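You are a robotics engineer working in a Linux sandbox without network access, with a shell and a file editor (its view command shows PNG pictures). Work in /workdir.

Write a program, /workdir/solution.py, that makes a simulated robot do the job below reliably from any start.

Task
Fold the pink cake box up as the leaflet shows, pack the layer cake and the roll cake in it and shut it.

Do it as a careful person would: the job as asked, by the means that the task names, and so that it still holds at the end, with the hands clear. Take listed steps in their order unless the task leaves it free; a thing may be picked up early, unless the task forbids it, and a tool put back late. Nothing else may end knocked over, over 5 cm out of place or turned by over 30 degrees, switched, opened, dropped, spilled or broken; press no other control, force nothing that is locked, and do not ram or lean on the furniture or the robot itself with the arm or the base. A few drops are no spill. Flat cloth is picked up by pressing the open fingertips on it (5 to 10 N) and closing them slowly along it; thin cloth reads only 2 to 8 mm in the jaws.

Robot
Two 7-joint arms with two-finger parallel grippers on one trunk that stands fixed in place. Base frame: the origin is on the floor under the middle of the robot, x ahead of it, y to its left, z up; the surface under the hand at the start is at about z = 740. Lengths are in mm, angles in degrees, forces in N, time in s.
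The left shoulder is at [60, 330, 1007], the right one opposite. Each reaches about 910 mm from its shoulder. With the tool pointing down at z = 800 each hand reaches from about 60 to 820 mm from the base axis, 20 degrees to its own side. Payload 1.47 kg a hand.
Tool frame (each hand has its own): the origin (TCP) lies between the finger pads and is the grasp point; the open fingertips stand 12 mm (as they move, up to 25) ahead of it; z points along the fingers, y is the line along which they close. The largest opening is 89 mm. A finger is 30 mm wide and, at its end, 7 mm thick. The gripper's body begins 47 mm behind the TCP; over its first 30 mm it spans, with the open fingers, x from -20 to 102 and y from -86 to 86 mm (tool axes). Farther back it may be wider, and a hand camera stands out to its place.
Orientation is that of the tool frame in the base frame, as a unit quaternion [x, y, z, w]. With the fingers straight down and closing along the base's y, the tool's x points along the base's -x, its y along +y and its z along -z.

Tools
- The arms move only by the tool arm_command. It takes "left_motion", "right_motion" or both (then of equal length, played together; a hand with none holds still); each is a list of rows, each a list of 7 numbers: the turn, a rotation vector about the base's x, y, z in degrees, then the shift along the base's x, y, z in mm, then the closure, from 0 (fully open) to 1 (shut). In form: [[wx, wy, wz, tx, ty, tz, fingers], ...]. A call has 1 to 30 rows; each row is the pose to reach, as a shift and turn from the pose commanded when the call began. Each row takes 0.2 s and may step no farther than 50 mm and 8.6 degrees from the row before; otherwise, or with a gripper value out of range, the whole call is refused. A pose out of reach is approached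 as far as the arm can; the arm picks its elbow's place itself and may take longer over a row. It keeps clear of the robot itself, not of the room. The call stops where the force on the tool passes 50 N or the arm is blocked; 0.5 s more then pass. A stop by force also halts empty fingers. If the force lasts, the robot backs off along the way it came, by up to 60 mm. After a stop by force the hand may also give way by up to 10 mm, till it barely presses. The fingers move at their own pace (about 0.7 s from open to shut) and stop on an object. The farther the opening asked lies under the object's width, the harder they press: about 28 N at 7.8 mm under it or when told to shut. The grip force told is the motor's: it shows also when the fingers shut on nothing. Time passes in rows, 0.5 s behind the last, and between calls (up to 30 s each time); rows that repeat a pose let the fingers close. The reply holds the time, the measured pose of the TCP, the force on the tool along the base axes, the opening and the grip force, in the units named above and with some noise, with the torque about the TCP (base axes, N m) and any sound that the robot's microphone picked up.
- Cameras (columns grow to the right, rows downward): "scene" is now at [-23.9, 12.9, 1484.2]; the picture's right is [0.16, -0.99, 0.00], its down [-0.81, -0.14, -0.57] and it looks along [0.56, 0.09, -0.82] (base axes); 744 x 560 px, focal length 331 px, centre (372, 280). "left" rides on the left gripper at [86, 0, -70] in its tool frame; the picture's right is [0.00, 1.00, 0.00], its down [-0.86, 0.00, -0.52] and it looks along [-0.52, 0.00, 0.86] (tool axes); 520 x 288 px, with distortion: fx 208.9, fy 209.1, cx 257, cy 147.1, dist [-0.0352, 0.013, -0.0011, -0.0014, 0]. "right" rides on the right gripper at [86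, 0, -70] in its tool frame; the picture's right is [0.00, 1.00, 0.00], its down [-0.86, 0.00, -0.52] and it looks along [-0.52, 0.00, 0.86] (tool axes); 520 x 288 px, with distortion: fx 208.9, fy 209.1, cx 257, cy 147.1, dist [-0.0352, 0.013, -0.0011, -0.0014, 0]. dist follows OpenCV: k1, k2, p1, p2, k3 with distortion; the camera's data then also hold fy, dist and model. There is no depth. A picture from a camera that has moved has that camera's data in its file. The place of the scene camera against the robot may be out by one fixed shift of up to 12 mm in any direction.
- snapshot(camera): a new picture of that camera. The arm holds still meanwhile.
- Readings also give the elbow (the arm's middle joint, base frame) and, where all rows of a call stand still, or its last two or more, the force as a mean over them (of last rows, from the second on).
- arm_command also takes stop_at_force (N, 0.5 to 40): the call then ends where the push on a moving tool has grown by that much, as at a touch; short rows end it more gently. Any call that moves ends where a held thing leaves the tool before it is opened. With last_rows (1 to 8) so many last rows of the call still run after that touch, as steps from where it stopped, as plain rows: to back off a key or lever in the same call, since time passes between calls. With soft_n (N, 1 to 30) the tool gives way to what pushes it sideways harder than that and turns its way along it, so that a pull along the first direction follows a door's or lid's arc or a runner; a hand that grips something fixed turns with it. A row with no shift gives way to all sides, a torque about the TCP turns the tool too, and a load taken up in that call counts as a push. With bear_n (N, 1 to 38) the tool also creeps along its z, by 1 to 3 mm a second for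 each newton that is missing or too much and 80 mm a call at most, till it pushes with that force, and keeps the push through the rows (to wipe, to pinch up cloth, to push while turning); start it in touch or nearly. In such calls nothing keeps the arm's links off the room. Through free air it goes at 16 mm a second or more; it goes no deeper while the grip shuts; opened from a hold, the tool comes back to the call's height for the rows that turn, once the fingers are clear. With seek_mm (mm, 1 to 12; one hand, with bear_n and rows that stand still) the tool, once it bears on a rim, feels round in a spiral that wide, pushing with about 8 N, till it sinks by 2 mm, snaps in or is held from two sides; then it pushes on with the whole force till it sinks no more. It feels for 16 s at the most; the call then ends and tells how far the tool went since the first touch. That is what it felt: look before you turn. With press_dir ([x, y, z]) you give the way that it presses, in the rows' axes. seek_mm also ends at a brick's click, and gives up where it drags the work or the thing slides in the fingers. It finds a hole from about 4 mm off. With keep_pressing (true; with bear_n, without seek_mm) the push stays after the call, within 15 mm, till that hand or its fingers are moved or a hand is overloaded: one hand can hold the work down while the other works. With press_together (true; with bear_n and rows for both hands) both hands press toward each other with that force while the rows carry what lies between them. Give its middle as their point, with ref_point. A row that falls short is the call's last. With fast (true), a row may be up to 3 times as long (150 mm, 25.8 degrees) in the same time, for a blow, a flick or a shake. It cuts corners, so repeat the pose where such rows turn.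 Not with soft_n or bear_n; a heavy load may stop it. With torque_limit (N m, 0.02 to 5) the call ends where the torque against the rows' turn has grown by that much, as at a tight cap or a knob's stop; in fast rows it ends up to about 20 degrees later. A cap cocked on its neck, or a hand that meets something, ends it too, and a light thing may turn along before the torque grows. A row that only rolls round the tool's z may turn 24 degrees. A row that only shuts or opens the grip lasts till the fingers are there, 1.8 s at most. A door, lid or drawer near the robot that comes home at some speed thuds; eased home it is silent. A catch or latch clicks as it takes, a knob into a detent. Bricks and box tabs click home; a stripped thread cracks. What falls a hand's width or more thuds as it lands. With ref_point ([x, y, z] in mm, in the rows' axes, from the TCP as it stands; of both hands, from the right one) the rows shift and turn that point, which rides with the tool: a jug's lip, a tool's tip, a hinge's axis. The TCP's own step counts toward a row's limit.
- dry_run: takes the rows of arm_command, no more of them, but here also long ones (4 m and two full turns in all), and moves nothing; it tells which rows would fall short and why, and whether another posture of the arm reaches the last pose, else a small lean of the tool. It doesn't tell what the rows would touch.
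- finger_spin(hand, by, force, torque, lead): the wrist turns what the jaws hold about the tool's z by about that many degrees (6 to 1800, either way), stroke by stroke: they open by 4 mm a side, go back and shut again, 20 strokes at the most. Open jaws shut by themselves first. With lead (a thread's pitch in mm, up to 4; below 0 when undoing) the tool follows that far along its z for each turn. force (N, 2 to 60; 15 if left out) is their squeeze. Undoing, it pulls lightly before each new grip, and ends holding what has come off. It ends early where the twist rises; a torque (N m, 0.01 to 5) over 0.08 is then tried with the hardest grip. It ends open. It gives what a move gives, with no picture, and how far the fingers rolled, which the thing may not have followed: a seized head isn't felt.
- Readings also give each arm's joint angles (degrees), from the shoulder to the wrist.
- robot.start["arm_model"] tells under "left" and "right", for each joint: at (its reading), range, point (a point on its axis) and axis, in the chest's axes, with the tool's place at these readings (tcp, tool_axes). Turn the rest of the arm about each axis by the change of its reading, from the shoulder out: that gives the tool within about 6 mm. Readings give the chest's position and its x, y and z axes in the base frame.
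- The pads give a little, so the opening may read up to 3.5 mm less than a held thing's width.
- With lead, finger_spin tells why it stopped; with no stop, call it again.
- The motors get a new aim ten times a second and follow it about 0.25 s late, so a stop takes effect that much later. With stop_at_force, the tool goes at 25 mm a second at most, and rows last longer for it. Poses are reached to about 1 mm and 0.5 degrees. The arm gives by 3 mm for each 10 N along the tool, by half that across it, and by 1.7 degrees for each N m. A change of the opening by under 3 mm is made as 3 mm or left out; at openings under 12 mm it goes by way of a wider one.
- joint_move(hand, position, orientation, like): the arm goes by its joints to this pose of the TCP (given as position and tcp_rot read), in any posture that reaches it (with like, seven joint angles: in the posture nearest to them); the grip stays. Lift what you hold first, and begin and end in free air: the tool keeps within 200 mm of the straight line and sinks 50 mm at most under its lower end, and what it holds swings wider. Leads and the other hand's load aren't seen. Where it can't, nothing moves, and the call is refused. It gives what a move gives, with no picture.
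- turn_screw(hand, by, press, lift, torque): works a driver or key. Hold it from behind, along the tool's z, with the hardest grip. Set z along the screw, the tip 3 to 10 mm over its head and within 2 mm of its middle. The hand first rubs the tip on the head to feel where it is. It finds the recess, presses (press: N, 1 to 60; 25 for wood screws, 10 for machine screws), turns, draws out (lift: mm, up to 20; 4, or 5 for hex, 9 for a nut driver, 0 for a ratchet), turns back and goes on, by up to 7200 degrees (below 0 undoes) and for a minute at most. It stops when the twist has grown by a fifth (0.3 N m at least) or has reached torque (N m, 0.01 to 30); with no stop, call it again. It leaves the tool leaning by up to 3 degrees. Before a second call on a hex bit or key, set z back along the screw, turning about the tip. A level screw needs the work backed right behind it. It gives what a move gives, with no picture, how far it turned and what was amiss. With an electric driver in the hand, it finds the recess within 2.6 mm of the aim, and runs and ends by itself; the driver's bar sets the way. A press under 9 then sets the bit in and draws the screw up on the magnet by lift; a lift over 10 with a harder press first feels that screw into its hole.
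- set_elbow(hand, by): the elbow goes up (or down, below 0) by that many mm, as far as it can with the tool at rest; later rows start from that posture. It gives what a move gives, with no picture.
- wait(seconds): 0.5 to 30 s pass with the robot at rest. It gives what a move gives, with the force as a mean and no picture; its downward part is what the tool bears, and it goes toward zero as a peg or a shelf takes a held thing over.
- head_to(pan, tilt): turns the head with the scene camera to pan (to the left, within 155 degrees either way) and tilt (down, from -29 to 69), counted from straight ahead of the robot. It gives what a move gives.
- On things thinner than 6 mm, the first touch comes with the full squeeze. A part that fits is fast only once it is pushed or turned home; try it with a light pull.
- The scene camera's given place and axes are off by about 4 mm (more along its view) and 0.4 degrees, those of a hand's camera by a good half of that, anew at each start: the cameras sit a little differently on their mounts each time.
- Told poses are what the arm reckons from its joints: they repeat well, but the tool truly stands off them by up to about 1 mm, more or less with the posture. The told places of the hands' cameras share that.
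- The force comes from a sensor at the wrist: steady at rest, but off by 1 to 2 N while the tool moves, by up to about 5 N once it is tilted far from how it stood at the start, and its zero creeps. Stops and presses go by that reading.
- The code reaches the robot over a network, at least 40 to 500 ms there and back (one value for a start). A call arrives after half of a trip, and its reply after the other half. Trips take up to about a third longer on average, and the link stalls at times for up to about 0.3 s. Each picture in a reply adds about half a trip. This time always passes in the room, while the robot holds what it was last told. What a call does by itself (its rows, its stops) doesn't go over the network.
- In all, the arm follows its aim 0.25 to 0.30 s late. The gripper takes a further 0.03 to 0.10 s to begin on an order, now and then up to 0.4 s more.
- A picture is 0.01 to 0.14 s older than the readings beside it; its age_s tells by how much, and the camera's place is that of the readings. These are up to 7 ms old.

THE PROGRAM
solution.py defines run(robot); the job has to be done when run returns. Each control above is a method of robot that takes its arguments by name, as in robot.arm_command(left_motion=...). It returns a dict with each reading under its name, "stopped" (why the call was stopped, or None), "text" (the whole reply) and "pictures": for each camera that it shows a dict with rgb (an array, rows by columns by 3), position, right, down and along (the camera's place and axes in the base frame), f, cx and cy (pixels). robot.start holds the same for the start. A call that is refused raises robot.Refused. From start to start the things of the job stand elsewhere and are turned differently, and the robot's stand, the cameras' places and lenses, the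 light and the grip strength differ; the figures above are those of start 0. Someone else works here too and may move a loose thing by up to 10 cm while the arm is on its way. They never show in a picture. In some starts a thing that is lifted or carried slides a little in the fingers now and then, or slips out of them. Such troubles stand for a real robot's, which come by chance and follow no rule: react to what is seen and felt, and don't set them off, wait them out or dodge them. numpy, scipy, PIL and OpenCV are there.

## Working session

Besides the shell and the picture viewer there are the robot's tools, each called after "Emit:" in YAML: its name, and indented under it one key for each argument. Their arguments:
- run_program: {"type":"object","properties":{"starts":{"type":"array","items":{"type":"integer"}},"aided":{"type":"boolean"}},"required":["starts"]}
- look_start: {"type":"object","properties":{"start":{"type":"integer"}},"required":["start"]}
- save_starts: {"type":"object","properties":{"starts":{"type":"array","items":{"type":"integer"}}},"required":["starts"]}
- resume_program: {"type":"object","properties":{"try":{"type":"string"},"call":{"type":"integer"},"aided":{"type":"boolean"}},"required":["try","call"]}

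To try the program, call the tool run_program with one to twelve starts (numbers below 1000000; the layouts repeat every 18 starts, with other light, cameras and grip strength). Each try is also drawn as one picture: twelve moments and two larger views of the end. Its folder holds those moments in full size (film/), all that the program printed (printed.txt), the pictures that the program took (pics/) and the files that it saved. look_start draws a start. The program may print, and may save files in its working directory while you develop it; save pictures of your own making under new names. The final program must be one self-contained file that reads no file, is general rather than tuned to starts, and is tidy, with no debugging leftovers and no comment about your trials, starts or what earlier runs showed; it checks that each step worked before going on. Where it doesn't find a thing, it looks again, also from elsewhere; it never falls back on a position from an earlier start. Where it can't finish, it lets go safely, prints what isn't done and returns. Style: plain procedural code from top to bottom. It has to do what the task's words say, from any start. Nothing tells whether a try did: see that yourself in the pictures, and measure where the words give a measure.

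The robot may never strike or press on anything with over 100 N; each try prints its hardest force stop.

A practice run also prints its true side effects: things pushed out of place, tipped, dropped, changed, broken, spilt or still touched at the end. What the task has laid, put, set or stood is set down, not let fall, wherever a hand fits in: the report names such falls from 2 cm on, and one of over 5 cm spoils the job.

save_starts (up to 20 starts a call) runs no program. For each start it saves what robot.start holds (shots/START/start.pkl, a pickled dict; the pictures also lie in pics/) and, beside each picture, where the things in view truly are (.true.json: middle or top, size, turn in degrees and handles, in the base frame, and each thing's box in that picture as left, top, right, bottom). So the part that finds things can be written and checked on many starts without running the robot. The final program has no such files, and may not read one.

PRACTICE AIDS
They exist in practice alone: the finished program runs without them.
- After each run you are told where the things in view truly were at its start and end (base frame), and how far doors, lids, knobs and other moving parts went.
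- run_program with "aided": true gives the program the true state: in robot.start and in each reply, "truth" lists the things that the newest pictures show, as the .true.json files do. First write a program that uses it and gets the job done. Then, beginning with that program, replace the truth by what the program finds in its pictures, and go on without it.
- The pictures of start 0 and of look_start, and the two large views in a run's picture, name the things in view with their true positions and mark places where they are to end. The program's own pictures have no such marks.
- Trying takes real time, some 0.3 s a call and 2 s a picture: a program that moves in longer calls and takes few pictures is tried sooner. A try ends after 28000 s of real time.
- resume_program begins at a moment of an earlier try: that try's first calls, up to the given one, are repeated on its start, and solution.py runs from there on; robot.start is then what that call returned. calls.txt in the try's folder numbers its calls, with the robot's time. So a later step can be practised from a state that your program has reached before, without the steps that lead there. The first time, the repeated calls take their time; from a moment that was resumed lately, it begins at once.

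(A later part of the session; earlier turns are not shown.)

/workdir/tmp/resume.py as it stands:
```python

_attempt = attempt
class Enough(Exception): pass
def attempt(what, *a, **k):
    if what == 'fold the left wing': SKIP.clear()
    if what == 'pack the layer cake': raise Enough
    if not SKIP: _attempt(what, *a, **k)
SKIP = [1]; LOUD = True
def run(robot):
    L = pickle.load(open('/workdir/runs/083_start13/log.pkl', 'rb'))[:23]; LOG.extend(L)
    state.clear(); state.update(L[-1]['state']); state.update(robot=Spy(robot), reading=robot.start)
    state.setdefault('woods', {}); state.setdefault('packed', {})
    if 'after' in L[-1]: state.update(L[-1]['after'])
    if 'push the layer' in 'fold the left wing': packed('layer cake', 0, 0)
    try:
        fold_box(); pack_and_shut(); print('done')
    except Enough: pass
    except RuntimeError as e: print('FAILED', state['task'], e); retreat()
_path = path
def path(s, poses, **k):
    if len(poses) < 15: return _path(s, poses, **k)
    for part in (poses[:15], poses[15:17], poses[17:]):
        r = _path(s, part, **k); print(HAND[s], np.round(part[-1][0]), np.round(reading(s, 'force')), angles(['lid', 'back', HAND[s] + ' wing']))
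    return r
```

```bash
cd /workdir && cat src/e_steps.py
```

```text
# ---------------------------------------------------------------- laying the blank out

def push_board(s, name, direction, distance):
    """Pushes a board along one of its axes with two fingertips."""
    board = state['boards'][name]
    half = np.abs(direction @ turn(board[3])[:, :2]) @ BOARD_SIZE / 2
    yaw = s * ((s * np.degrees(np.arctan2(direction[1], direction[0])) + 135) % 180 - 135)
    start = vec(*board[:2], 5) - direction * (half + 28)
    poses = [start + (0, 0, 110), start, start + direction * (12.5 + distance), start + direction * distance,
             start + direction * distance + (0, 0, 110)]
    goals = [waypoint(tip, down(yaw), 55, (0, 0, 0)) for tip in poses]
    play({s: goals[:1]})
    play({s: goals[1:]}, mm=10)


def uncover(name):
    """Pushes a board that lies on the blank off it, the shortest way, while the other hand holds the blank."""
    board, outline = state['boards'][name], placed(BLANK, state['pose'])
    s = 1 if board[1] > state['pose'][1] else -1
    directions = [turn(board[3] + quarter)[:, 0] for quarter in (0, 90, 180, 270)]
    distance, direction = next((d, way) for d in range(4, 400, 4) for way in directions
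                               if gap(outline, board + np.r_[way * d, 0], BOARD_SIZE) > 8)
    path(-s, [((0, -s * 20, 60), down(), 0)])
    press(-s, 0, -s * 20, down(), 0, 6)
    push_board(s, name, direction, distance)
    state['pushes'].append((s, name, direction, distance))
    shift(-s, vec(0, 0, 80))
    state['boards'][name] = find_cake(name)


def overhang(v):
    """How far the front wall juts over the table's edge, all across a finger at v."""
    return state['edge'] - placed(vec((-121.5, v - 8), (-121.5, v + 8)), state['pose'])[:, 0].max()


def lifting_place():
    """The v at which the front wall juts out best for a finger to get under it."""
    return min((-70, -55, -40, -25, 25, 40, 55, 70), key=lambda v: abs(overhang(v) - 24) + 0.05 * abs(abs(v) - 50))


def drag():
    """Strokes the blank toward the table's edge with light fingertips, of whose way it follows about half."""
    pose, way = state['pose'], np.clip(max(overhang(50), overhang(-50)) - 24, -70, 40)
    move = max((vec(way, aside, 0) for aside in range(-40, 41, 4)),
               key=lambda move: sum(min(room(pose + share * move), 10) for share in (0.2, 0.5, 1.2)) - 0.05 * abs(move[1]))
    path(-1, [((70, 0, 60), down(), 89)])
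    press(-1, 70, 0, down(), 89, 1.5)
    position, R, _ = state[-1]
    play({-1: [(position + 2 * move, R, 89)]}, mm=12)
    shift(-1, vec(0, 0, 50))


# ---------------------------------------------------------------- front and back

def raise_front():
    """Folds the overhanging front wall from below, far past upright because it springs back."""
    v = lifting_place()
    wrist_y = placed(vec(-270, v), state['pose'])[1]
    s, R = 1 if wrist_y < 0 else -1, down(0, 35, np.interp(wrist_y, (-190, -70, 70, 190), (-25, 0, 0, 25)))

    def under(angle, reach, depth=0):
        c, n = cos_sin(angle)
        return vec(-63.6 - reach * c, v, reach * n) + depth * R[:, 2] - 15.5 * R[:, 0], R
    path(-s, [((45, 0.6 * v, 60), lean(0, 10, -s * 10))])
    press(-s, 45, 0.6 * v, lean(0, 10, -s * 10), 0, 9)
    swing(s, waypoint((-150, v, 100), R))
    path(s, [under(0, 65, -30), under(0, 65, 18), under(0, 60, 18)], mm=20)
    path(s, [under(t, 59, 18) for t in range(5, 51, 5)] + [under(t, 43) for t in np.linspace(58, 148, 16)])
    call('wait', seconds=20)
    path(s, [under(110, 46), under(75, 50), ((-100, v, 80), R), ((-110, s * 110, 130), down())])
    shift(-s, vec(0, 0, 100))


def front_pose(s, h, opening=0, u=-63.6):
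    return vec(u, s * 35, h), down(-s * 90), opening


def pinch_front(s):
    path(s, [front_pose(s, 110, 49, -73), front_pose(s, 30, 49, -73)])
    path(s, [front_pose(s, 30, 27, -66), front_pose(s, 31)], hold=3)
    holds(s, 1, 3.5, 'the front wall')


def holds(s, least, most, what):
    if not least < reading(s, 'gripper_width') < most:
        raise RuntimeError('the %s hand does not hold %s' % (HAND[s], what))


def carry(s, pose):
    state['pose'] = pose
    path(s, [front_pose(s, 31.5)], mm=25, deg=5, hold=1, loaded=True)
    holds(s, 1, 3.5, 'the front wall')


def release_front(s):
    path(s, [front_pose(s, 30.5), front_pose(s, 31, 44, -66)], hold=2)
    path(s, [front_pose(s, 110, 44, -68)])


def move_box(pose):
    pinch_front(-1)
    carry(-1, pose)
    release_front(-1)


def behind_lid(s, angle, v=71):
    """Shut fingers reaching in from the side, under the tuck flap as lid and back wall turn up together."""
    c, n = cos_sin(angle)
    gap_under = 20 * abs(c) + 10 * n
    tip = vec(63.6 + 208 * c + gap_under * n, s * v, 208 * n - gap_under * c - np.interp(angle, (60, 100), (11, 0)))
    return tip, down(-s * np.interp(angle, (30, 70), (100, 90)), 50)


def lift_lid(pose):
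    """Tips the blank over the table's edge, so that the other hand gets under the lid and can bend it up."""
    def tipped(angle, opening=0, back=0):
        tip, R, _ = front_pose(-1, 31)
        return rot((0, -1, 0), angle) @ (tip - R[:, 2] * back), rot((0, -1, 0), angle) @ R, opening
    pinch_front(-1)
    carry(-1, pose)
    tip, R = vec(274, 58, 25), down(-102, 68)
    swing(1, waypoint(tip + (0, 60, 110), R))
    path(-1, [tipped(t) for t in (4, 8, 12, 15, 18)], hold=1, loaded=True)
    holds(-1, 1, 3.5, 'the front wall')
    path(1, [(tip + (10, 60, 50), R), (tip + (9, 45, 8), R), (tip, R)], mm=20)
    path(-1, [tipped(t) for t in (15, 13, 11.5)], hold=1)
    path(-1, [tipped(11.5, 36)], hold=2)
    path(-1, [tipped(11.5, 36, 60), ((10, -10, 85), lean(90, -20)), ((30, -10, 25), lean(90, -20))])
    path(-1, [((30, -10, -3), lean(90, -20))], mm=6)
    path(1, [behind_lid(1, t) for t in (*range(25, 97, 5), 85, 70, 55, 40, 28)]
         + [behind_lid(1, 28, 125), behind_lid(1, 50, 200)])
    shift(-1, vec(0, 0, 110))


def hold_side(s):
    """Presses a flat side wall onto the table with open fingers."""
    R = lean(s * 90, 0, s * 14)
    path(s, [((0, s * 205, 90), R, 89)])
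    press(s, 0, s * 188, R, 89, 4.5)


def raise_back():
    hold_side(-1)
    path(1, [behind_lid(1, 50, 200), behind_lid(1, 20, 130), behind_lid(1, 20)])
    path(1, [behind_lid(1, t) for t in range(25, 151, 5)])
    call('wait', seconds=25)
    path(1, [behind_lid(1, t) for t in (135, 120, 105, 90, 75, 62)] + [behind_lid(1, 62, 200)])
    shift(-1, vec(0, 0, 110))


def against(name, folds, u, v, R, half=(15.5, 10)):
    """Shut fingertips that touch the outside of a panel at this point of it."""
    point, axes = on_panel(name, folds, u, v)
    return point - axes[:, 2] * (1 + np.abs(axes[:, 2] @ R[:, :2]) @ half), R


def fold_ears(s):
    """Folds the ears of both walls right over, so that they spring back to a little inside the side's line."""
    def ear(wall, angle):
        name = '%s %s ear' % (HAND[s], wall)
        if wall == 'back':
            R, leaning, u = lean(s * 20, np.interp(angle, (0, 90), (-15, -30)), s * 52), (78, 86, 80, 70), 87.6
        else:
            R, leaning, u = lean(-s * 60, 0, s * 10), (78, 88, 84, 74), -87.6
        return against(name, {wall: np.interp(angle, (0, 30, 90, 160), leaning), name: angle}, u, s * 133.4, R)
    hold_side(-s)
    for wall, ways_in, ways_out in (('back', ((20, 70, 80), (20, 40, 28), (20, 0, 0)), ((-35, 0, 10), (-60, 20, 55))),
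                                    ('front', ((-20, 0, 75), (-20, 0, 0)), ((25, 0, 10), (25, 0, 60)))):
        tip, R = ear(wall, 0)
        path(s, [(tip + vec(*way) * (1, s, 1), R) for way in ways_in] + [ear(wall, t) for t in range(0, 171, 10)])
        call('wait', seconds=2)
        tip, R = ear(wall, 170)
        path(s, [(tip + vec(*way) * (1, s, 1), R) for way in ways_out])
    path(s, [((-60, s * 170, 110), R)])
    shift(-s, vec(0, 0, 110))


# ---------------------------------------------------------------- the side walls

def beside(s, corner, slant, opening=0):
    """Jaws across side s, slanting outward; corner is the (v, h) of the outer fingertip's pad."""
    c, n = cos_sin(slant)
    R = rot((-s, 0, 0), slant) @ lean(0, -np.interp(slant, (40, 65), (13, 0)))
    return vec(-32, s * (corner[0] - opening / 2 * c), corner[1] + opening / 2 * n), R, opening


def tipped_up(v, h, tilt):
    """Where a point gets to when the box is tipped about its far bottom edge."""
    c, n = cos_sin(tilt)
    return vec(-95.8 + (v + 95.8) * c - h * n, (v + 95.8) * n + h * c)


def under_side(s, v, h, tilt):
    return beside(s, tipped_up(v, h, tilt) + 7 * vec(*cos_sin(70)) * (1, -1), 70)


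def rolling(s, angle):
    """One finger stays outside the wall while the other takes the inner wall over its top.

    It pushes close to the two creases at first, so that the outer one of them gives way before the inner one.
    """
    reach = np.interp(angle, (50, 90, 115, 140, 155), (22, 17, 17, 36, 48))
    c, n = cos_sin(angle)
    inner = vec(np.interp(angle, (0, 90, 180), (96.8, 93, 90)) - reach * n, np.interp(angle, (0, 90, 180), (59, 60, 59)) + reach * c)
    outer = vec(97.5, min(46, inner[1]))
    across = inner - outer
    return beside(s, outer, np.degrees(np.arctan2(across[1], -across[0])), np.linalg.norm(across))


def roll_inner_wall(s):
    """Rolls the raised wall's inner half over the ears and seats its tabs. True if it then stands firm."""
    path(s, [beside(s, (98, 46), 80, opening) for opening in (0, 17, 34, 34)])
    path(s, [rolling(s, t) for t in range(15, 146, 5)])
    call('wait', seconds=10)
    path(s, [rolling(s, t) for t in (150, 155, 160)])
    path(s, [beside(s, (93.5, 13), 0)], hold=4)
    path(s, [beside(s, (98, 14), 0, 10)], hold=5)
    # A lighter grip that slides down the wall takes the tabs into their slots.
    path(s, [beside(s, (101.5, 26), 0, 16)], hold=2)
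    path(s, [beside(s, (94.5, 26), 0, 2)], hold=4)
    path(s, [beside(s, (94.5, 11), 0, 2)], mm=1.5)
    path(s, [beside(s, (98, 12), 0, 10)], hold=4)
    path(s, [beside(s, (105, 16), 0, 24)], hold=3)
    path(s, [beside(s, (105, 72), 0, 24), beside(s, (93, 72), 0)], hold=2)
    unloaded = reading(s, 'force')[2]
    path(s, [beside(s, (93, 64), 0), beside(s, (93, 57.5), 0)], mm=4, hold=8)
    firm = reading(s, 'force')[2] > unloaded + 5
    path(s, [beside(s, (93, 110), 0), beside(s, (200, 130), 0)])
    return firm


def fold_side(s):
    """Raises a side wall and rolls it over the ears.

    The other hand holds the far side, by its ears or by its finished wall, and tips the box
    so that the fingers get under the flat wall.
    """
    walled, side = -s in state['walled'], HAND[s]

    def clamp(h, opening=0, tilt=0, v=93.4):
        v, h = tipped_up(-v, h + (22.2 if walled else 2.2), tilt)
        return vec(4, s * v, h), rot((s, 0, 0), tilt) @ lean(s * 180, -8), opening

    def outside(angle, reach, tilt=0):
        c, n = cos_sin(angle)
        return under_side(s, 95.8 + reach * c + n, 1 + reach * n - c, tilt)
    tip, R, opening = clamp(4, 36, v=94)
    way_in = [(tip + (-70, -s * 20, 120), down(s * 90), opening)] + [
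        (tip + offset, R, opening) for offset in ((-40, 0, 100), (-8, 0, 60), (0, 0, 4))]
    aside = ((0, s * 230, 165), down(-s * 45, 30))
    path(-s, way_in)
    if not walled:
        path(-s, [(tip - (0, 0, 4), R, opening)], mm=3)
        path(s, [aside, behind_lid(s, 58, 200)] + [behind_lid(s, t) for t in (58, 65, 75, 85, 89, 92)])
    path(-s, [clamp(1.5, 26), clamp(2.5, 16), clamp(3)], hold=3)
    holds(-s, *((5, 8) if walled else (1, 3.5)), 'the far side')
    if not walled:
        path(s, [behind_lid(s, 80), behind_lid(s, 70), behind_lid(s, 70, 200), aside])

    path(s, [beside(s, (250, 120), 50), under_side(s, 240, -18, 12)])
    path(-s, [clamp(3.5, 0, 12)], mm=10, deg=3, hold=1, loaded=True)
    path(s, [under_side(s, v, h, 12) for v, h in ((203, -14), (200, 0), (192, 24), (176, 42), (155, 48))], mm=15)
    stages = ((45, 62, 9), (55, 52, 5), (65, 48, 2), (72, 47, 0), (80, 47, 0), (90, 47, 0))
    play({-s: [waypoint(*clamp(3.5 if tilt else 2.5, 0, tilt)) for _, _, tilt in stages],
          s: [waypoint(*outside(*stage)) for stage in stages]}, mm=6, deg=2)
    state['folds'].update({side + ' outer': 50, side + ' top': 40, side + ' inner': 55})
    for again in (False, True, True):
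        if again:
            path(s, [beside(s, (200, 90), 50)] + [outside(t, 47) for t in (25, 45, 60, 72, 80, 90)], mm=15)
        if roll_inner_wall(s):
            state['walled'].add(s)
            break
    path(-s, [clamp(8, 40, v=94)], hold=2)
    path(-s, way_in[2::-1])


# ---------------------------------------------------------------- the lid's flaps

def fold_tuck():
    """Creases the tuck flap only a little past square: its spring is what keeps the lid shut."""
    def grip(angle, opening=0, out=0):
        point, axes = on_panel('tuck', {'back': 90, 'tuck': angle}, 272.7, -66)
        z = unit(vec(0, 1, 0) - 0.2 * axes[:, 0])
        x = unit(z * (axes[:, 0] @ z) - axes[:, 0])
        return point - z * out, np.column_stack([x, np.cross(z, x), z]), opening
    pinch_front(1)
    path(-1, [((20, -220, 220), lean(0, 0, -70), 44), grip(0, 44, 130), grip(0, 44, 60), grip(0, 44)])
    path(-1, [grip(0)], hold=3)
    holds(-1, 1, 3.5, 'the tuck flap')
    path(-1, [grip(t) for t in (*range(5, 101, 5), *range(95, 59, -5))])
    path(-1, [grip(60, 36)], hold=2)
    path(-1, [grip(60, 36, 110), ((40, -220, 190), lean(0, 0, -60))])
    release_front(1)


def fold_wing(s):
    """Folds a wing of the lid right over, so that it springs back to square."""
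    name = HAND[s] + ' wing'

    def wing(angle):
        folds = {'back': np.interp(angle, (60, 160), (90, 86.5)), 'lid': np.interp(angle, (0, 20, 90, 160), (0, 8, 0, -6)), name: angle}
        R = lean(s * 20, np.interp(angle, (0, 90), (0, -30)), s * 52)
        return against(name, folds, 163, s * np.interp(angle, (90, 125), (119.5, 126)), R)
    pinch_front(-s)
    tip, R = wing(0)
    path(s, [(tip + (20, s * 80, 40), R), (tip + (20, 0, 0), R)] + [wing(t) for t in np.linspace(0, 164, 18)])
    call('wait', seconds=10)
    tip, R = wing(164)
    path(s, [(tip + (-35, 0, 0), R), (tip + (-65, s * 15, 5), R), ((-30, s * 200, 140), R)])
    release_front(-s)


# ---------------------------------------------------------------- the cakes

GRIP_NEEDED = {'layer cake': 2.1, 'roll cake': 1.4}
TIPS_ABOVE_FOOT = {'layer cake': 6, 'roll cake': 11}


def squeeze(s, name):
    """Grips a cake between the open fingers without crushing it.

    The jaws' drive may press on past the opening asked. So the cake gets light squeezes first, and one that the drive
    has deepened enough is kept. Only a drive that keeps to the opening asked is told to grip firmly.
    """
    position, R, _ = state[s]
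    light = CAKE_SIZE[1] - 4.4
    for last in [False] * 7 + [True]:
        play({s: [(position, R, 47)]}, hold=2)
        play({s: [(position, R, light - 5 * last)]}, hold=6)
        force, deepened = grip_force(s), reading(s, 'gripper_width') < light - 0.5
        if deepened and force > GRIP_NEEDED[name]:
            return
        if force < (GRIP_NEEDED[name] - 0.2 if deepened else 0.6):
            light -= 1
    raise RuntimeError('the fingers do not feel the ' + name)


def grasp(s, name, place):
    """Comes down on a cake, looking again on the way, and grips it."""
    def over(height, opening):
        return waypoint((*place[:2], height), down(s * ((s * place[3] + 135) % 180 - 135)), opening, (0, 0, 0))
    height = 135
    for _ in range(6):
        play({s: [over(height, 70)]}, hold=2)
        seen = cake_in(photograph(HAND[s]), name, place, (130, 130), 3)
        if seen is None:
            raise RuntimeError('the hand camera does not show the ' + name)
        steady, place = np.linalg.norm(seen[:2] - place[:2]) < 7, seen
        if steady and height == 66:
            break
        height = 66 if steady or height == 135 else 135
    else:
        raise RuntimeError('the %s does not stay in place' % name)
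    play({s: [over(56, 64)]})
    play({s: [over(20, 64), over(3, 64)]}, mm=6, stop_at_force=2.5)
    if tips_height(s) > BOARD_HEIGHT + 12:
        raise RuntimeError('the fingers came down on top of the ' + name)
    foot = BOARD_HEIGHT if tips_height(s) > 6 else 0
    play({s: [over(foot + TIPS_ABOVE_FOOT[name], 47)]})
    squeeze(s, name)


def hold_offset(s, name):
    """How far the held cake lies off the fingers' middle, along the tool's x."""
    position, R = measured(s)
    guess = vec(*position[:2], TABLE + tips_height(s) - TIPS_ABOVE_FOOT[name], np.degrees(np.arctan2(R[1, 0], R[0, 0])))
    seen = cake_in(photograph(HAND[s]), name, guess, (40, 40))
    if not holds_cake(s):
        raise RuntimeError('the %s is not in the fingers' % name)
    return 0 if seen is None else (seen[:3] - position) @ R[:, 0]


def stow(s, name, u, first_offset):
    """Takes a lifted cake round the lid's wing, allows for any sliding in the fingers, lowers it and lets go."""
    R, floor = down(-s * 90), 2.5 + TIPS_ABOVE_FOOT[name]

    def carry_by(*stops, **options):
        return path(s, [((u, v, floor + up), R, state[s][2]) for u, v, up in stops], loaded=True, **options)
    u_now, v_now = in_box_frame(measured(s)[0])
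    carry_by((u_now, s * max(abs(v_now), 215), 40), (-60, s * 215, 40), mm=25, deg=7, hold=1)
    pose, _, filled = box_in(photograph('scene'), {})
    if filled < WELL_SEEN:
        raise RuntimeError('the box is not to be seen')
    state['pose'], v = pose, s * (hold_offset(s, name) - first_offset)
    carry_by((-66, s * 200, 82), (-66, v, 82), (-26, v, 80), (-22, v, 64), mm=22, hold=1)
    carry_by((u - 2, v, 40), (u, v, 20), (u, v, 0), mm=15, stop_at_force=5)
    if tips_height(s) > floor + 10:
        raise RuntimeError('something is in the way of the ' + name)
    shift(s, vec(0, 0, 0), 44, hold=3)
    path(s, [((u, v, 46), R, 44)], mm=12)
    path(s, [((-24, v, 70), R, 44), ((-66, v, 100), R), ((-66, s * 150, 130), R)])


def pack(name, u):
    """Sets a cake down across the box, or else back where it was."""
    place = find_cake(name)
    s = 1 if place[1] > state['pose'][1] else -1
    grasp(s, name, place)
    home, R, opening = state[s]
    try:
        first_offset = hold_offset(s, name)
        shift(s, vec(0, 0, 30), mm=10, loaded=True)
        stow(s, name, u, first_offset)
    except RuntimeError:
        if holds_cake(s):
            u_now, v_now = in_box_frame(measured(s)[0])
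            way_out = ((u_now - 6, v_now), (-66, v_now), (-66, s * 215)) if abs(v_now) < 200 else ()
            path(s, [((*stop, 96), down(-s * 90), opening) for stop in way_out], mm=22, loaded=True)
            play({s: [(home + (0, 0, up), R, opening) for up in (40, 20, 0)]}, mm=20, hold=1, loaded=True)
        raise


def push_cake_back(name):
    """Pushes a cake to the back of the box, where the lid leaves the hand no room to set it down.

    The right hand bears on a side wall meanwhile. The left fingers feel their way down past the front wall.
    """
    v, R = in_box_frame(state['packed'][name])[1], down(90)
    path(-1, [beside(-1, (200, 130), 50), beside(-1, (85, 76), 62)])
    if not path(-1, [beside(-1, (85, 52), 62)], stop_at_force=3):
        raise RuntimeError('the side wall was not felt')
    shift(-1, vec(0, 0, -2))
    path(1, [((-66, 150, 120), R), ((-66, v, 100), R), ((-42, v, 70), R), ((-42, v, 52), R)], mm=25)
    if all(path(1, [((u, v, 47), R), ((u, v, 27), R)], stop_at_force=4) for u in range(-50, -37, 3)):
        raise RuntimeError('there is no room for the fingers before the ' + name)
    path(1, [((-34, v, 27), R), ((14, v, 24), lean(90, -14)), ((4, v, 27), lean(90, -14))], mm=8)
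    path(1, [((-24, v, 70), R), ((-66, v, 100), R), ((-66, 150, 130), R)])
    path(-1, [beside(-1, (90, 80), 62), beside(-1, (200, 130), 50)])


# ---------------------------------------------------------------- shutting

def tuck_in(s):
    """One hand swings the tuck flap in past the front wall while the other rolls the lid down."""
    R = lean(-s * 90, -55)

    def on_tuck(lid, tuck, reach=36):
        return against('tuck', {'back': 90, 'lid': lid, 'tuck': tuck}, 245.7 + reach, 0, R, (15.5, 7))

    def on_lid(lid, back=0):
        """The fingers stand behind the hinge and stop the box from sliding; their knuckle holds the lid."""
        c, n = cos_sin(lid - 32)
        return vec(64.6 + back + 18 * n + 11 * c, 0, 59.5 - 18 * c + 11 * n), lean(s * 90, 32 - lid)
    swing(s, waypoint((-140, 0, 230), R))
    path(s, [((-140, 0, 70), R), ((-110, 0, 40), R), ((-73, 0, 32), R)], mm=30)
    path(-s, [((130, -s * 190, 110), down(s * 90)), ((130, -s * 120, 50), down(s * 90)), on_lid(32, 54)])
    path(-s, [on_lid(t) for t in (32, 40, 46, 51)], mm=8, deg=3)
    path(s, [((-135, 0, 60), R), ((-135, 0, 160), R), on_tuck(55, 0)])
    path(s, [on_tuck(55, t) for t in range(20, 115, 4)], mm=4)
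    stages = ((60, 114), (64, 114), (68, 112, 30), (72, 104, 22), (76, 60, 22))
    play({-s: [waypoint(*on_lid(stage[0])) for stage in stages], s: [waypoint(*on_tuck(*stage)) for stage in stages]}, mm=3, deg=1.5)
    path(s, [((-135, 0, 60), R)])
    path(-s, [on_lid(84)], deg=2)
    shift(-s, vec(0, 0, 50))
    path(-s, [((60, -s * 60, 170), down(s * 90))])
    path(s, [((-140, 0, 230), R)])
    swing(s, park_pose(s))


def shut_lid():
    """Tucks the flap in unless it is in, then holds the lid home for a while so that its crease sets."""
    s = 1 if state['pose'][1] < 0 else -1
    if not folded('lid', 66):
        tuck_in(s)
    path(-s, [((-45, 0, 150), down(s * 90)), ((-45, 0, 85), down(s * 90))])
    path(-s, [((-45, 0, 56), down(s * 90))], mm=3, stop_at_force=10)
    call('wait', seconds=10)
    shift(-s, vec(0, 0, 110))
```

```bash
cd /workdir && cat src/f_run.py src/dev.py; cat rs.py; cat xg0.py; cat xg.py
```

```text
# ---------------------------------------------------------------- the job

def attempt(what, step, arguments, done, expected=(), tries=3):
    """Does a step, looks at the box and does the step again until done() holds."""
    state['task'] = what
    for _ in range(tries):
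        try:
            step(*arguments)
            park(*HAND)
        except (RuntimeError, state['robot'].Refused) as trouble:
            print('Trouble while trying to %s: %s' % (what, trouble))
            retreat()
        look(expected)
        if done():
            return
    raise RuntimeError('it did not work in %d tries' % tries)


def folded(name, least, most=180):
    return least <= state['folds'].get(name, 0) <= most


def near(pose, mm, degrees):
    return bool(np.all(np.abs(state['pose'] - pose) <= (*np.broadcast_to(mm, 2), degrees)))


def juts_out():
    return 17 < overhang(lifting_place()) < max(32, state['edge'] - 215)


def ears_folded(s):
    """Seen from the robot the front ear lies before other card, so the hand's camera checks that it doesn't stick out."""
    front, back = HAND[s] + ' front ear', HAND[s] + ' back ear'
    state['folds'][front] = 0
    sticks_out = box_in(photograph(HAND[s]), {front: 92}, 16, 0)[1][front] < 42
    state['folds'][front] = 0 if sticks_out else 92
    return not sticks_out and folded(back, 70, 125)


def lay_out():
    """Finds everything, frees the blank and drags it until its front wall overhangs the table."""
    call('head_to', pan=0, tilt=57)
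    stand_aside()
    look(span=280, swing_by=90)
    attempt('measure the blank', survey, (), lambda: 'edge' in state)
    state['boards'] = {name: find_cake(name) for name in CAKE_HEIGHT}
    for name in CAKE_HEIGHT:
        def clear():
            return gap(placed(BLANK, state['pose']), state['boards'][name], BOARD_SIZE) > -4
        if not clear():
            attempt('push the board off the blank', uncover, (name,), clear)
    if not juts_out():
        attempt('drag the blank to the edge', drag, (), juts_out, tries=10)


def fold_box():
    attempt('raise the front wall', raise_front, (), lambda: folded('front', 60, 110), {'front': 83})
    pose = roomy_pose([state['edge'] + 2], 0, 90, hands=area(232, 365, 0, 262))
    attempt('lift the lid', lift_lid, (pose,), lambda: folded('back', 22), {'back': 34, 'lid': 0})
    pose = roomy_pose(np.maximum(state['edge'] + 72, np.arange(360, 421, 10)), 0, 12, area(-65, 65, -216, 216),
                      np.vstack([area(-124, 120, -312, 312), area(-92, 72, -396, 396), area(232, 300, 50, 200)]))
    attempt('move the box off the edge', move_box, (pose,), lambda: near(pose, 20, 5), {'back': 34})
    attempt('raise the back wall', raise_back, (), lambda: folded('back', 72, 100), {'back': 81, 'lid': 0})
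    for s, side in HAND.items():
        ears = {side + ' front ear': 92, side + ' back ear': 90}
        attempt('fold the %s ears' % side, fold_ears, (s,), lambda: ears_folded(s),
                {**ears, 'back': 75, 'front': 68})
    attempt('straighten the front wall', move_box, (pose,), lambda: near(pose, 20, 5), {'front': 87, 'back': 75})
    for s, side in HAND.items():
        wall = {side + ' outer': 90, side + ' top': 90, side + ' inner': 90, side + ' front ear': 90, side + ' back ear': 90}
        attempt('fold the %s wall' % side, fold_side, (s,),
                lambda: s in state['walled'] and folded(side + ' outer', 80), {**wall, 'back': 89})
    pose = roomy_pose([max(state['edge'] + 115, 450)], 0, 60, area(-65, 80, -140, 140), area(-130, 120, -200, 200))
    attempt('move the box back', move_box, (pose,), lambda: near(pose, 20, 5), {'back': 89})
    attempt('fold the tuck flap', fold_tuck, (), lambda: folded('tuck', 30), {'tuck': 49, 'back': 87, 'lid': 0})
    for s, side in HAND.items():
        attempt('fold the %s wing' % side, fold_wing, (s,), lambda: folded(side + ' wing', 87),
                {side + ' wing': 90, 'back': 84, 'lid': -2})


def packed(name, least_u, most_u):
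    """Whether the cake lies across the box, with its middle within these bounds."""
    x, y, yaw = state['pose']
    seen = cake_in(photograph('scene'), name, vec(x, y, TABLE + 2, yaw + 90), (64, 40))
    if seen is None:
        return False
    state['packed'][name] = seen
    u, v = in_box_frame(seen)
    return least_u < u < most_u and abs(v) < 26 and abs((seen[3] - yaw) % 180 - 90) < 20


def lid_shut():
    """Seen from above a lid that stands ajar looks shut, so a hand's camera checks from the side."""
    path(1, [((-22, 230, 50), lean(0, 0, 55))], hold=2)
    view = photograph('left')
    park(1)

    def folds(lid):
        return {**state['folds'], 'lid': lid, 'tuck': np.interp(lid, (62, 72), (55, 90))}
    fits = [fit(view, 'card', lambda numbers: box_faces(numbers[:3], folds(numbers[3])), (*state['pose'], lid),
                (4, 4, 1, 6), vec(2, 2, 2, 0.5)) for lid in (90, 75, 50, 20)]
    numbers, _, filled = max(fits, key=lambda found: found[1])
    state['folds'] = folds(numbers[3])
    look()
    return filled > WELL_SEEN and folded('lid', 89)


def pack_and_shut():
    for s, name, direction, distance in state['pushes'][::-1]:
        if distance > 25:
            attempt('push the board back', push_board, (s, name, -direction, distance), lambda: True)
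    attempt('pack the layer cake', pack, ('layer cake', -10), lambda: packed('layer cake', -45, 52), tries=5)
    attempt('push the layer cake back', push_cake_back, ('layer cake',), lambda: packed('layer cake', 34, 52))
    attempt('pack the roll cake', pack, ('roll cake', -19), lambda: packed('roll cake', -45, 5), tries=5)
    attempt('shut the lid', shut_lid, (), lid_shut, {'lid': 85, 'tuck': 90, 'back': 90}, tries=5)


def run(robot):
    state.clear()
    state.update(robot=robot, reading=robot.start, task='find the things', pose=vec(480, 0, 0), folds={},
                 correction=np.zeros(4), pushes=[], walled=set(), woods={}, packed={})
    for s in HAND:
        state[s] = (*measured(s), 89)
    try:
        lay_out()
        fold_box()
        pack_and_shut()
        print('The box is folded, packed and shut.')
    except (RuntimeError, robot.Refused) as trouble:
        print('Not done: could not %s (%s); the steps after it are left undone.' % (state['task'], trouble))
        retreat()


# ---- practice overlay
import json, pickle, builtins, time
np.set_printoptions(precision=1, suppress=True, linewidth=200)
LOG = []
def print(*a, **k):
    text = ' '.join(map(str, a))
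    open('dev.txt', 'a').write(text + '\n')
    if LOUD or text.startswith(('Trouble', 'Not', 'The', 'FAIL', 'done')): builtins.print(text[:170])
LOUD = False
NAMES = {'front wall': 'front', 'back wall': 'back', 'lid': 'lid', 'tuck flap': 'tuck'}
for _s in ('left', 'right'):
    NAMES.update({_s + ' ' + a: _s + ' ' + b for a, b in (('front ear', 'front ear'), ('back ear', 'back ear'), ('lid wing', 'wing'), ('outer wall', 'outer'), ('wall top', 'top'), ('inner wall', 'inner'))})
TRUE = {'folds': {}}
def short(k): return ''.join(w[0] for w in k.split()).upper() if ' ' in k else k
_call = call
TIGHT = {}
def call(control, **a):
    r = _call(control, **a)
    for s, h in HAND.items():
        q = vec(*r[h + '_joint angles']); m = np.minimum(q - JOINT_RANGE[0], JOINT_RANGE[1] - q)
        if m.min() < TIGHT.get(s, (99,))[0]: TIGHT[s] = (m.min(), int(m.argmin()) + 1, q.round().astype(int).tolist())
    if r.get('stopped') and 'as much as' not in r['stopped']: print('   [stop]', state['task'], r['stopped'][:110])
    if 'short' in r['text']: print('   [short]', state['task'], control, [re.findall(r'[^\n]*short[^\n]*', r['text'])[0][:230]], [np.round(r[h + '_position']).tolist() for h in HAND.values() if h + '_motion' in a])
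    return r
class Spy:
    def __init__(self, robot): self.robot = robot
    def __getattr__(self, k): return getattr(self.robot, k)
    def snapshot(self, **a):
        r = self.robot.snapshot(**a)
        t = r.get('truth') or []
        t = t.get('things', t) if isinstance(t, dict) else t
        T = {x['name'].replace('pink cake box ', ''): x for x in t}
        TRUE['folds'] = {NAMES[k]: v['now'] for k, v in T.items() if k in NAMES}
        if 'pink cake box' in T:
            b = T['pink cake box']; TRUE['pose'] = vec(*b['centre'][:2], (b['yaw'] + 270) % 360 - 180); TRUE['tilt'] = b['tilt']
        for k in CAKE_HEIGHT:
            if k in T: TRUE[k] = vec(*T[k]['centre'][:2], T[k]['foot_top_z'][0], T[k]['yaw'])
        LOG.append(pickle.loads(pickle.dumps(dict(task=state['task'], camera=a['camera'], true=TRUE, time=state['reading']['time_s'], state={k: v for k, v in state.items() if k not in ('robot', 'reading')}))))
        pickle.dump(LOG, open('log.pkl', 'wb'))
        return r
_run = run
def run(robot): _run(Spy(robot))
_look = look
def look(expected=(), **k):
    _look(expected, **k)
    LOG[-1]['expected'] = dict(expected); LOG[-1]['after'] = dict(pose=state['pose'].copy(), folds=dict(state['folds'])); pickle.dump(LOG, open('log.pkl', 'wb'))
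    if 'pose' in TRUE:
        print('%4d' % state['reading']['time_s'], state['task'][:18], TRUE['pose'], 'err', state['pose'] - TRUE['pose'], ' '.join('%s=%.0f/%.0f' % (short(n), TRUE['folds'].get(n, np.nan), state['folds'][n]) for n in dict(expected)))
        if USE_TRUTH and 'edge' in state: state['pose'] = TRUE['pose'].copy(); state['folds'].update({**dict(expected), **TRUE['folds']})
    else: print('%4d' % state['reading']['time_s'], state['task'][:18], state['pose'], ' '.join('%s=%.0f' % (short(n), state['folds'][n]) for n in dict(expected)))
_survey = survey
def survey():
    _survey(); print('     survey', state['pose'] - TRUE.get('pose', 0), 'edge %.1f' % state['edge'], 'corr', state['correction'])
_cake_in = cake_in
def cake_in(view, name, *a):
    p = _cake_in(view, name, *a)
    if name in TRUE:
        e = None if p is None else p - TRUE[name]
        if e is not None: e[3] = (e[3] + 90) % 180 - 90
        print('     ', LOG[-1]['camera'], name[:5], TRUE[name], 'err', e)
    return p
_ears = ears_folded
def ears_folded(s):
    ok = _ears(s); print('      front ear by hand %.0f' % state['folds'][HAND[s] + ' front ear']); return ok

_gf = grip_force
def grip_force(s):
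    f = _gf(s); print('        F %.1f at %.1f/%.1f' % (f, reading(s, 'gripper_width'), state[s][2])); return f
_grasp = grasp
def grasp(s, name, place):
    f = reading(s, 'gripper_force'); _grasp(s, name, place); print('      grip %.1f at %.1f/%.1f tips %.1f (shut %.0f)' % (reading(s, 'gripper_force'), reading(s, 'gripper_width'), state[s][2], tips_height(s), f))

def resume(robot, run_name, time_s, openings=(0, 0)):
    L = pickle.load(open('/workdir/runs/%s/log.pkl' % run_name, 'rb'))
    l = [l for l in L if l['time'] <= time_s + 0.5][-1]
    state.clear(); state.update(l['state']); state.update(robot=Spy(robot), reading=robot.start)
    for s, o in zip(HAND, openings): state[s] = (*measured(s), o)
def trace(pictures=()):
    global call
    inner = call
    def call(control, **a):
        r = inner(control, **a); out = '%5.1f %s' % (r['time_s'], control[:3])
        for s, h in HAND.items():
            p, R = measured(s); B = turn(state['pose'][2]); w = r[h + '_gripper_width']
            tip = (p + R[:, 2] * tip_ahead(w) - (*state['pose'][:2], TABLE)) @ B
            if h + '_motion' in a or control != 'arm_command':
                e = ''
                if h + '_motion' in a:
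                    m = a[h + '_motion'][-1]; e = 'e%s r%.1f' % ((p - state[s][0] - m[3:6]).round(1), np.degrees(np.linalg.norm(rotation_between(Rotation.from_rotvec(np.radians(m[:3])).as_matrix() @ state[s][1], R))))
                out += ' | %s %s w%.1f %s q%s' % (h[0], tip.round(), w, e, np.round(r[h + '_joint angles']).astype(int).tolist())
            out += ' F%s%s' % (h[0], np.round(r[h + '_force']).astype(int).tolist())
        t = r.get('truth') or []; t = t.get('things', t) if isinstance(t, dict) else t
        print(out, ' '.join('%s=%.0f' % (short(NAMES[x['name'][14:]]), x['now']) for x in t if x['name'][14:] in NAMES and NAMES[x['name'][14:]] in pictures))
        return r
def angles(names=None):
    t = state['reading'].get('truth') or []; t = t.get('things', t) if isinstance(t, dict) else t
    d = {NAMES[x['name'][14:]]: x['now'] for x in t if x['name'][14:] in NAMES}
    b = [x for x in t if x['name'] == 'pink cake box']
    return ' '.join('%s=%.1f' % (short(k), d[k]) for k in sorted(d) if names is None or k in names) + (' box%s t%s' % (b[0]['centre'], b[0]['tilt']) if b else '')
def step(s, pose, names=None, **k):
    path(s, [pose], **k); p, R = measured(s)
    print(np.round(pose[0][1:]), 'o%.0f/%.1f' % (pose[2] if len(pose) > 2 else 0, reading(s, 'gripper_width')), 'e', (p - state[s][0])[1:], 'F', np.round(reading(s, 'force')), angles(names))

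def say(w, s=1, names=None):
    print('      ', w, 'w %.1f' % reading(s, 'gripper_width'), np.round(reading(s, 'force')), angles(names or [HAND[s] + k for k in (' top', ' inner', ' back ear', ' front ear', ' outer')] + ['front']))
_ls = lid_shut
def lid_shut():
    ok = _ls(); t = LOG[-2]['true']['folds']; print('   side view: lid %.1f' % state['folds']['lid'], ok, 'true', t.get('lid'), t.get('tuck'), t.get('front')); return ok

_park = park
def park(*sides):
    _park(*sides)
    for s in sides:
        q = vec(*reading(s, 'joint angles')); d = q - posture(s, *measured(s)); t = TIGHT.pop(s, (99,))
        if np.abs(d).max() > 30 or t[0] < 12: print('          post', HAND[s], q.round().astype(int).tolist(), 'off %.0f' % np.abs(d).max(), 'tight %.0f j%d %s' % t if t[0] < 12 else '')
_roll = roll_inner_wall
def roll_inner_wall(s):
    ok = _roll(s); print('      firm', ok, angles([HAND[s] + k for k in (' top', ' inner', ' outer')])); return ok
_tuck_in = tuck_in
def tuck_in(s):
    global play
    inner = play
    def play(paths, **k):
        r = inner(paths, **k)
        if k.get('mm') in (3, 4): print('      tuck', np.round(reading(s, 'force')), angles(['lid', 'tuck', 'front']))
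        return r
    try: _tuck_in(s)
    finally: play = inner
_dev_run = run
def run(robot):
    _dev_run(robot)
    print('done', *('%s %s' % (n[:5], np.r_[(TRUE[n][:2] - TRUE['pose'][:2]) @ turn(TRUE['pose'][2])[:2, :2], (TRUE[n][3] - TRUE['pose'][2]) % 180 - 90]) for n in CAKE_HEIGHT if n in TRUE))
    stand_aside(); call('head_to', pan=150, tilt=-20); photograph('scene'); photograph('left'); photograph('right')
"""rs.py RUN 'first task' ['task to stop at'] [extra.py]: builds solution.py to resume a run at a task"""
import sys, pickle, os
run, first = sys.argv[1:3]; last = sys.argv[3] if len(sys.argv) > 3 else ''
L = pickle.load(open(f'runs/{run}/log.pkl', 'rb'))
k = next((i for i, l in enumerate(L) if l['task'] == first), len(L)) - 1
t = L[k]['time']
calls = [l.split() for l in open(f'runs/{run}/calls.txt') if l[0].isdigit() or l.strip()[:1].isdigit()]
n = next(int(c[0]) for c in calls if c[3] == 'snapshot' and float(c[1]) >= t - 0.05)
open('tmp/resume.py', 'w').write(f'''
_attempt = attempt
class Enough(Exception): pass
def attempt(what, *a, **k):
    if what == {first!r}: SKIP.clear()
    if what == {last!r}: raise Enough
    if not SKIP: _attempt(what, *a, **k)
SKIP = [1]; LOUD = True
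def run(robot):
    L = pickle.load(open('/workdir/runs/{run}/log.pkl', 'rb'))[:{k + 1}]; LOG.extend(L)
    state.clear(); state.update(L[-1]['state']); state.update(robot=Spy(robot), reading=robot.start)
    state.setdefault('woods', {{}}); state.setdefault('packed', {{}})
    if 'after' in L[-1]: state.update(L[-1]['after'])
    if 'push the layer' in {first!r}: packed('layer cake', 0, 0)
    try:
        fold_box(); pack_and_shut(); print('done')
    except Enough: pass
    except RuntimeError as e: print('FAILED', state['task'], e); retreat()
''' + (open(sys.argv[4]).read() if len(sys.argv) > 4 else ''))
os.system('./build.sh False tmp/resume.py'); print('call', n, 't', t, 'after', L[k]['task'])
def lay_out(): call('head_to', pan=0, tilt=57); stand_aside()
def fold_box(): pass
def raw(s, rows, **k):
    r = _call('arm_command', **{HAND[s] + '_motion': [[0, 0, 0, 0, 0, z, 1 - o / 89] for o, z in rows]}, **k)
    return 'S%s ' % re.search(r'row (\d+)', r['stopped']).group(1) if r['stopped'] else ''
def at_cake(s, name, depth):
    photograph('scene'); T = TRUE[name].copy()
    def goal(above, along=0):
        yaw = s * ((s * T[3] + 135) % 180 - 135)
        return waypoint(vec(*T[:2], 12 + CAKE_HEIGHT[name] + above) + turn(yaw) @ vec(along, 0, 0), down(yaw), 40, (0, 0, 0))[:2]
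    play({s: [(*goal(60), 64)]}, hold=2)
    return goal
def wf(s): return '%.1f/%.1f' % (reading(s, 'gripper_width'), reading(s, 'gripper_force'))
def rawv(s, rows):
    r = _call('arm_command', **{HAND[s] + '_motion': [[0, 0, 0, 0, 0, z, 1 - o / 89] for o, z in rows]})
    return 'S' + re.search(r'row (\d+)', r['stopped']).group(1) if r['stopped'] else ''
def trial_series(s, name, depth, ways, rounds, adapt=True):
    rng = np.random.default_rng(int(abs(state['reading']['right_position'][0] * 10))); goal = at_cake(s, name, depth); w0 = 42.0; out = []
    for n in range(rounds):
      for k, way in ways.items():
        call('wait', seconds=0.5); t = state['reading']['truth']; t = t.get('things', t) if isinstance(t, dict) else t
        c = next(x for x in t if x['name'] == name); yaw = s * ((s * c['yaw'] + 135) % 180 - 135)
        P = vec(*c['centre'][:2], 12 + CAKE_HEIGHT[name] - depth) + turn(yaw) @ vec(0, rng.uniform(-1.5, 1.5), 0)
        p, R, _ = waypoint(P, down(yaw + rng.uniform(-1.5, 1.5)), 40, (0, 0, 0))
        play({s: [(p, R, 50)]}, hold=2, mm=25)
        S, w = way(s, w0); resync(s)
        S += rawv(s, [(w, 5), (w, 10), (w, 15)] + [(w, 15)] * 4).lower(); ws = []
        for j in range(3):
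            ws.append((reading(s, 'gripper_width'), reading(s, 'gripper_force')))
            if j < 2: S += rawv(s, [(w, 0)]).lower()
        t = state['reading']['truth']; t = t.get('things', t) if isinstance(t, dict) else t
        up = next(x for x in t if x['name'] == name)['centre'][2] - c['centre'][2]
        W, F = np.mean(ws, 0); est = W + F / 0.6
        out.append('%s%s%s:%.1f/%.0f' % (k, S, '' if up > 11 else '!', F, est))
        if adapt and est < w0 - 1.6: w0 = est + 0.5
        resync(s); _call('arm_command', **{HAND[s] + '_motion': [[0, 0, 0, *((p - state[s][0]) * f).tolist(), 1 - w / 89] for f in (0.4, 0.7, 0.95)]})
        raw(s, [(50, 0)]); resync(s); state[s] = (*state[s][:2], 50)
      if w0 < 31: break
    print(name, ' '.join(out))
    shift(s, vec(0, 0, 80), 56)
exec(open('/workdir/xg0.py').read())
print = builtins.print
def cake_true(name):
    t = state['reading']['truth']; t = t.get('things', t) if isinstance(t, dict) else t
    return next(x for x in t if x['name'] == name)
WAYS = dict(centred=(0, 0, 50), off3=(3, 0, 50), near=(0, 0, 43), far=(0, 0, 75), yaw6=(0, 6, 52), off9=(9, 0, 64))
def pack_and_shut():
  for s, name, w, depth in ((1, 'layer cake', 37.6, 25), (-1, 'roll cake', 37.6, 23)):
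    goal = at_cake(s, name, depth); out = {k: '' for k in WAYS}; p, R = goal(-depth); play({s: [(p, R, 64)]}, hold=2, mm=25)
    rawv(s, [(41, 0)] * 3)
    for n in range(9):
      for k, (off, yaw, frm) in WAYS.items():
        sign = 1 if n % 2 else -1
        play({s: [(p, R, frm)]}, hold=1)
        p = p + sign * off * R[:, 1]; R = turn(sign * yaw) @ R
        if off or yaw: play({s: [(p, R, frm)]}, hold=1)
        S = rawv(s, [(w, 0)] * 7); resync(s); F = reading(s, 'gripper_force')
        out[k] += 'S' if S else 'o' if reading(s, 'gripper_width') < w - 0.6 else '.'
    print(name[:5], ' '.join('%s %s' % kv for kv in out.items()), 'F %.1f' % F)
    rawv(s, [(56, 0)]); resync(s); shift(s, vec(0, 0, 80), 56)
  stand_aside(); call('head_to', pan=150, tilt=-20); photograph('scene'); photograph('left'); photograph('right')
```

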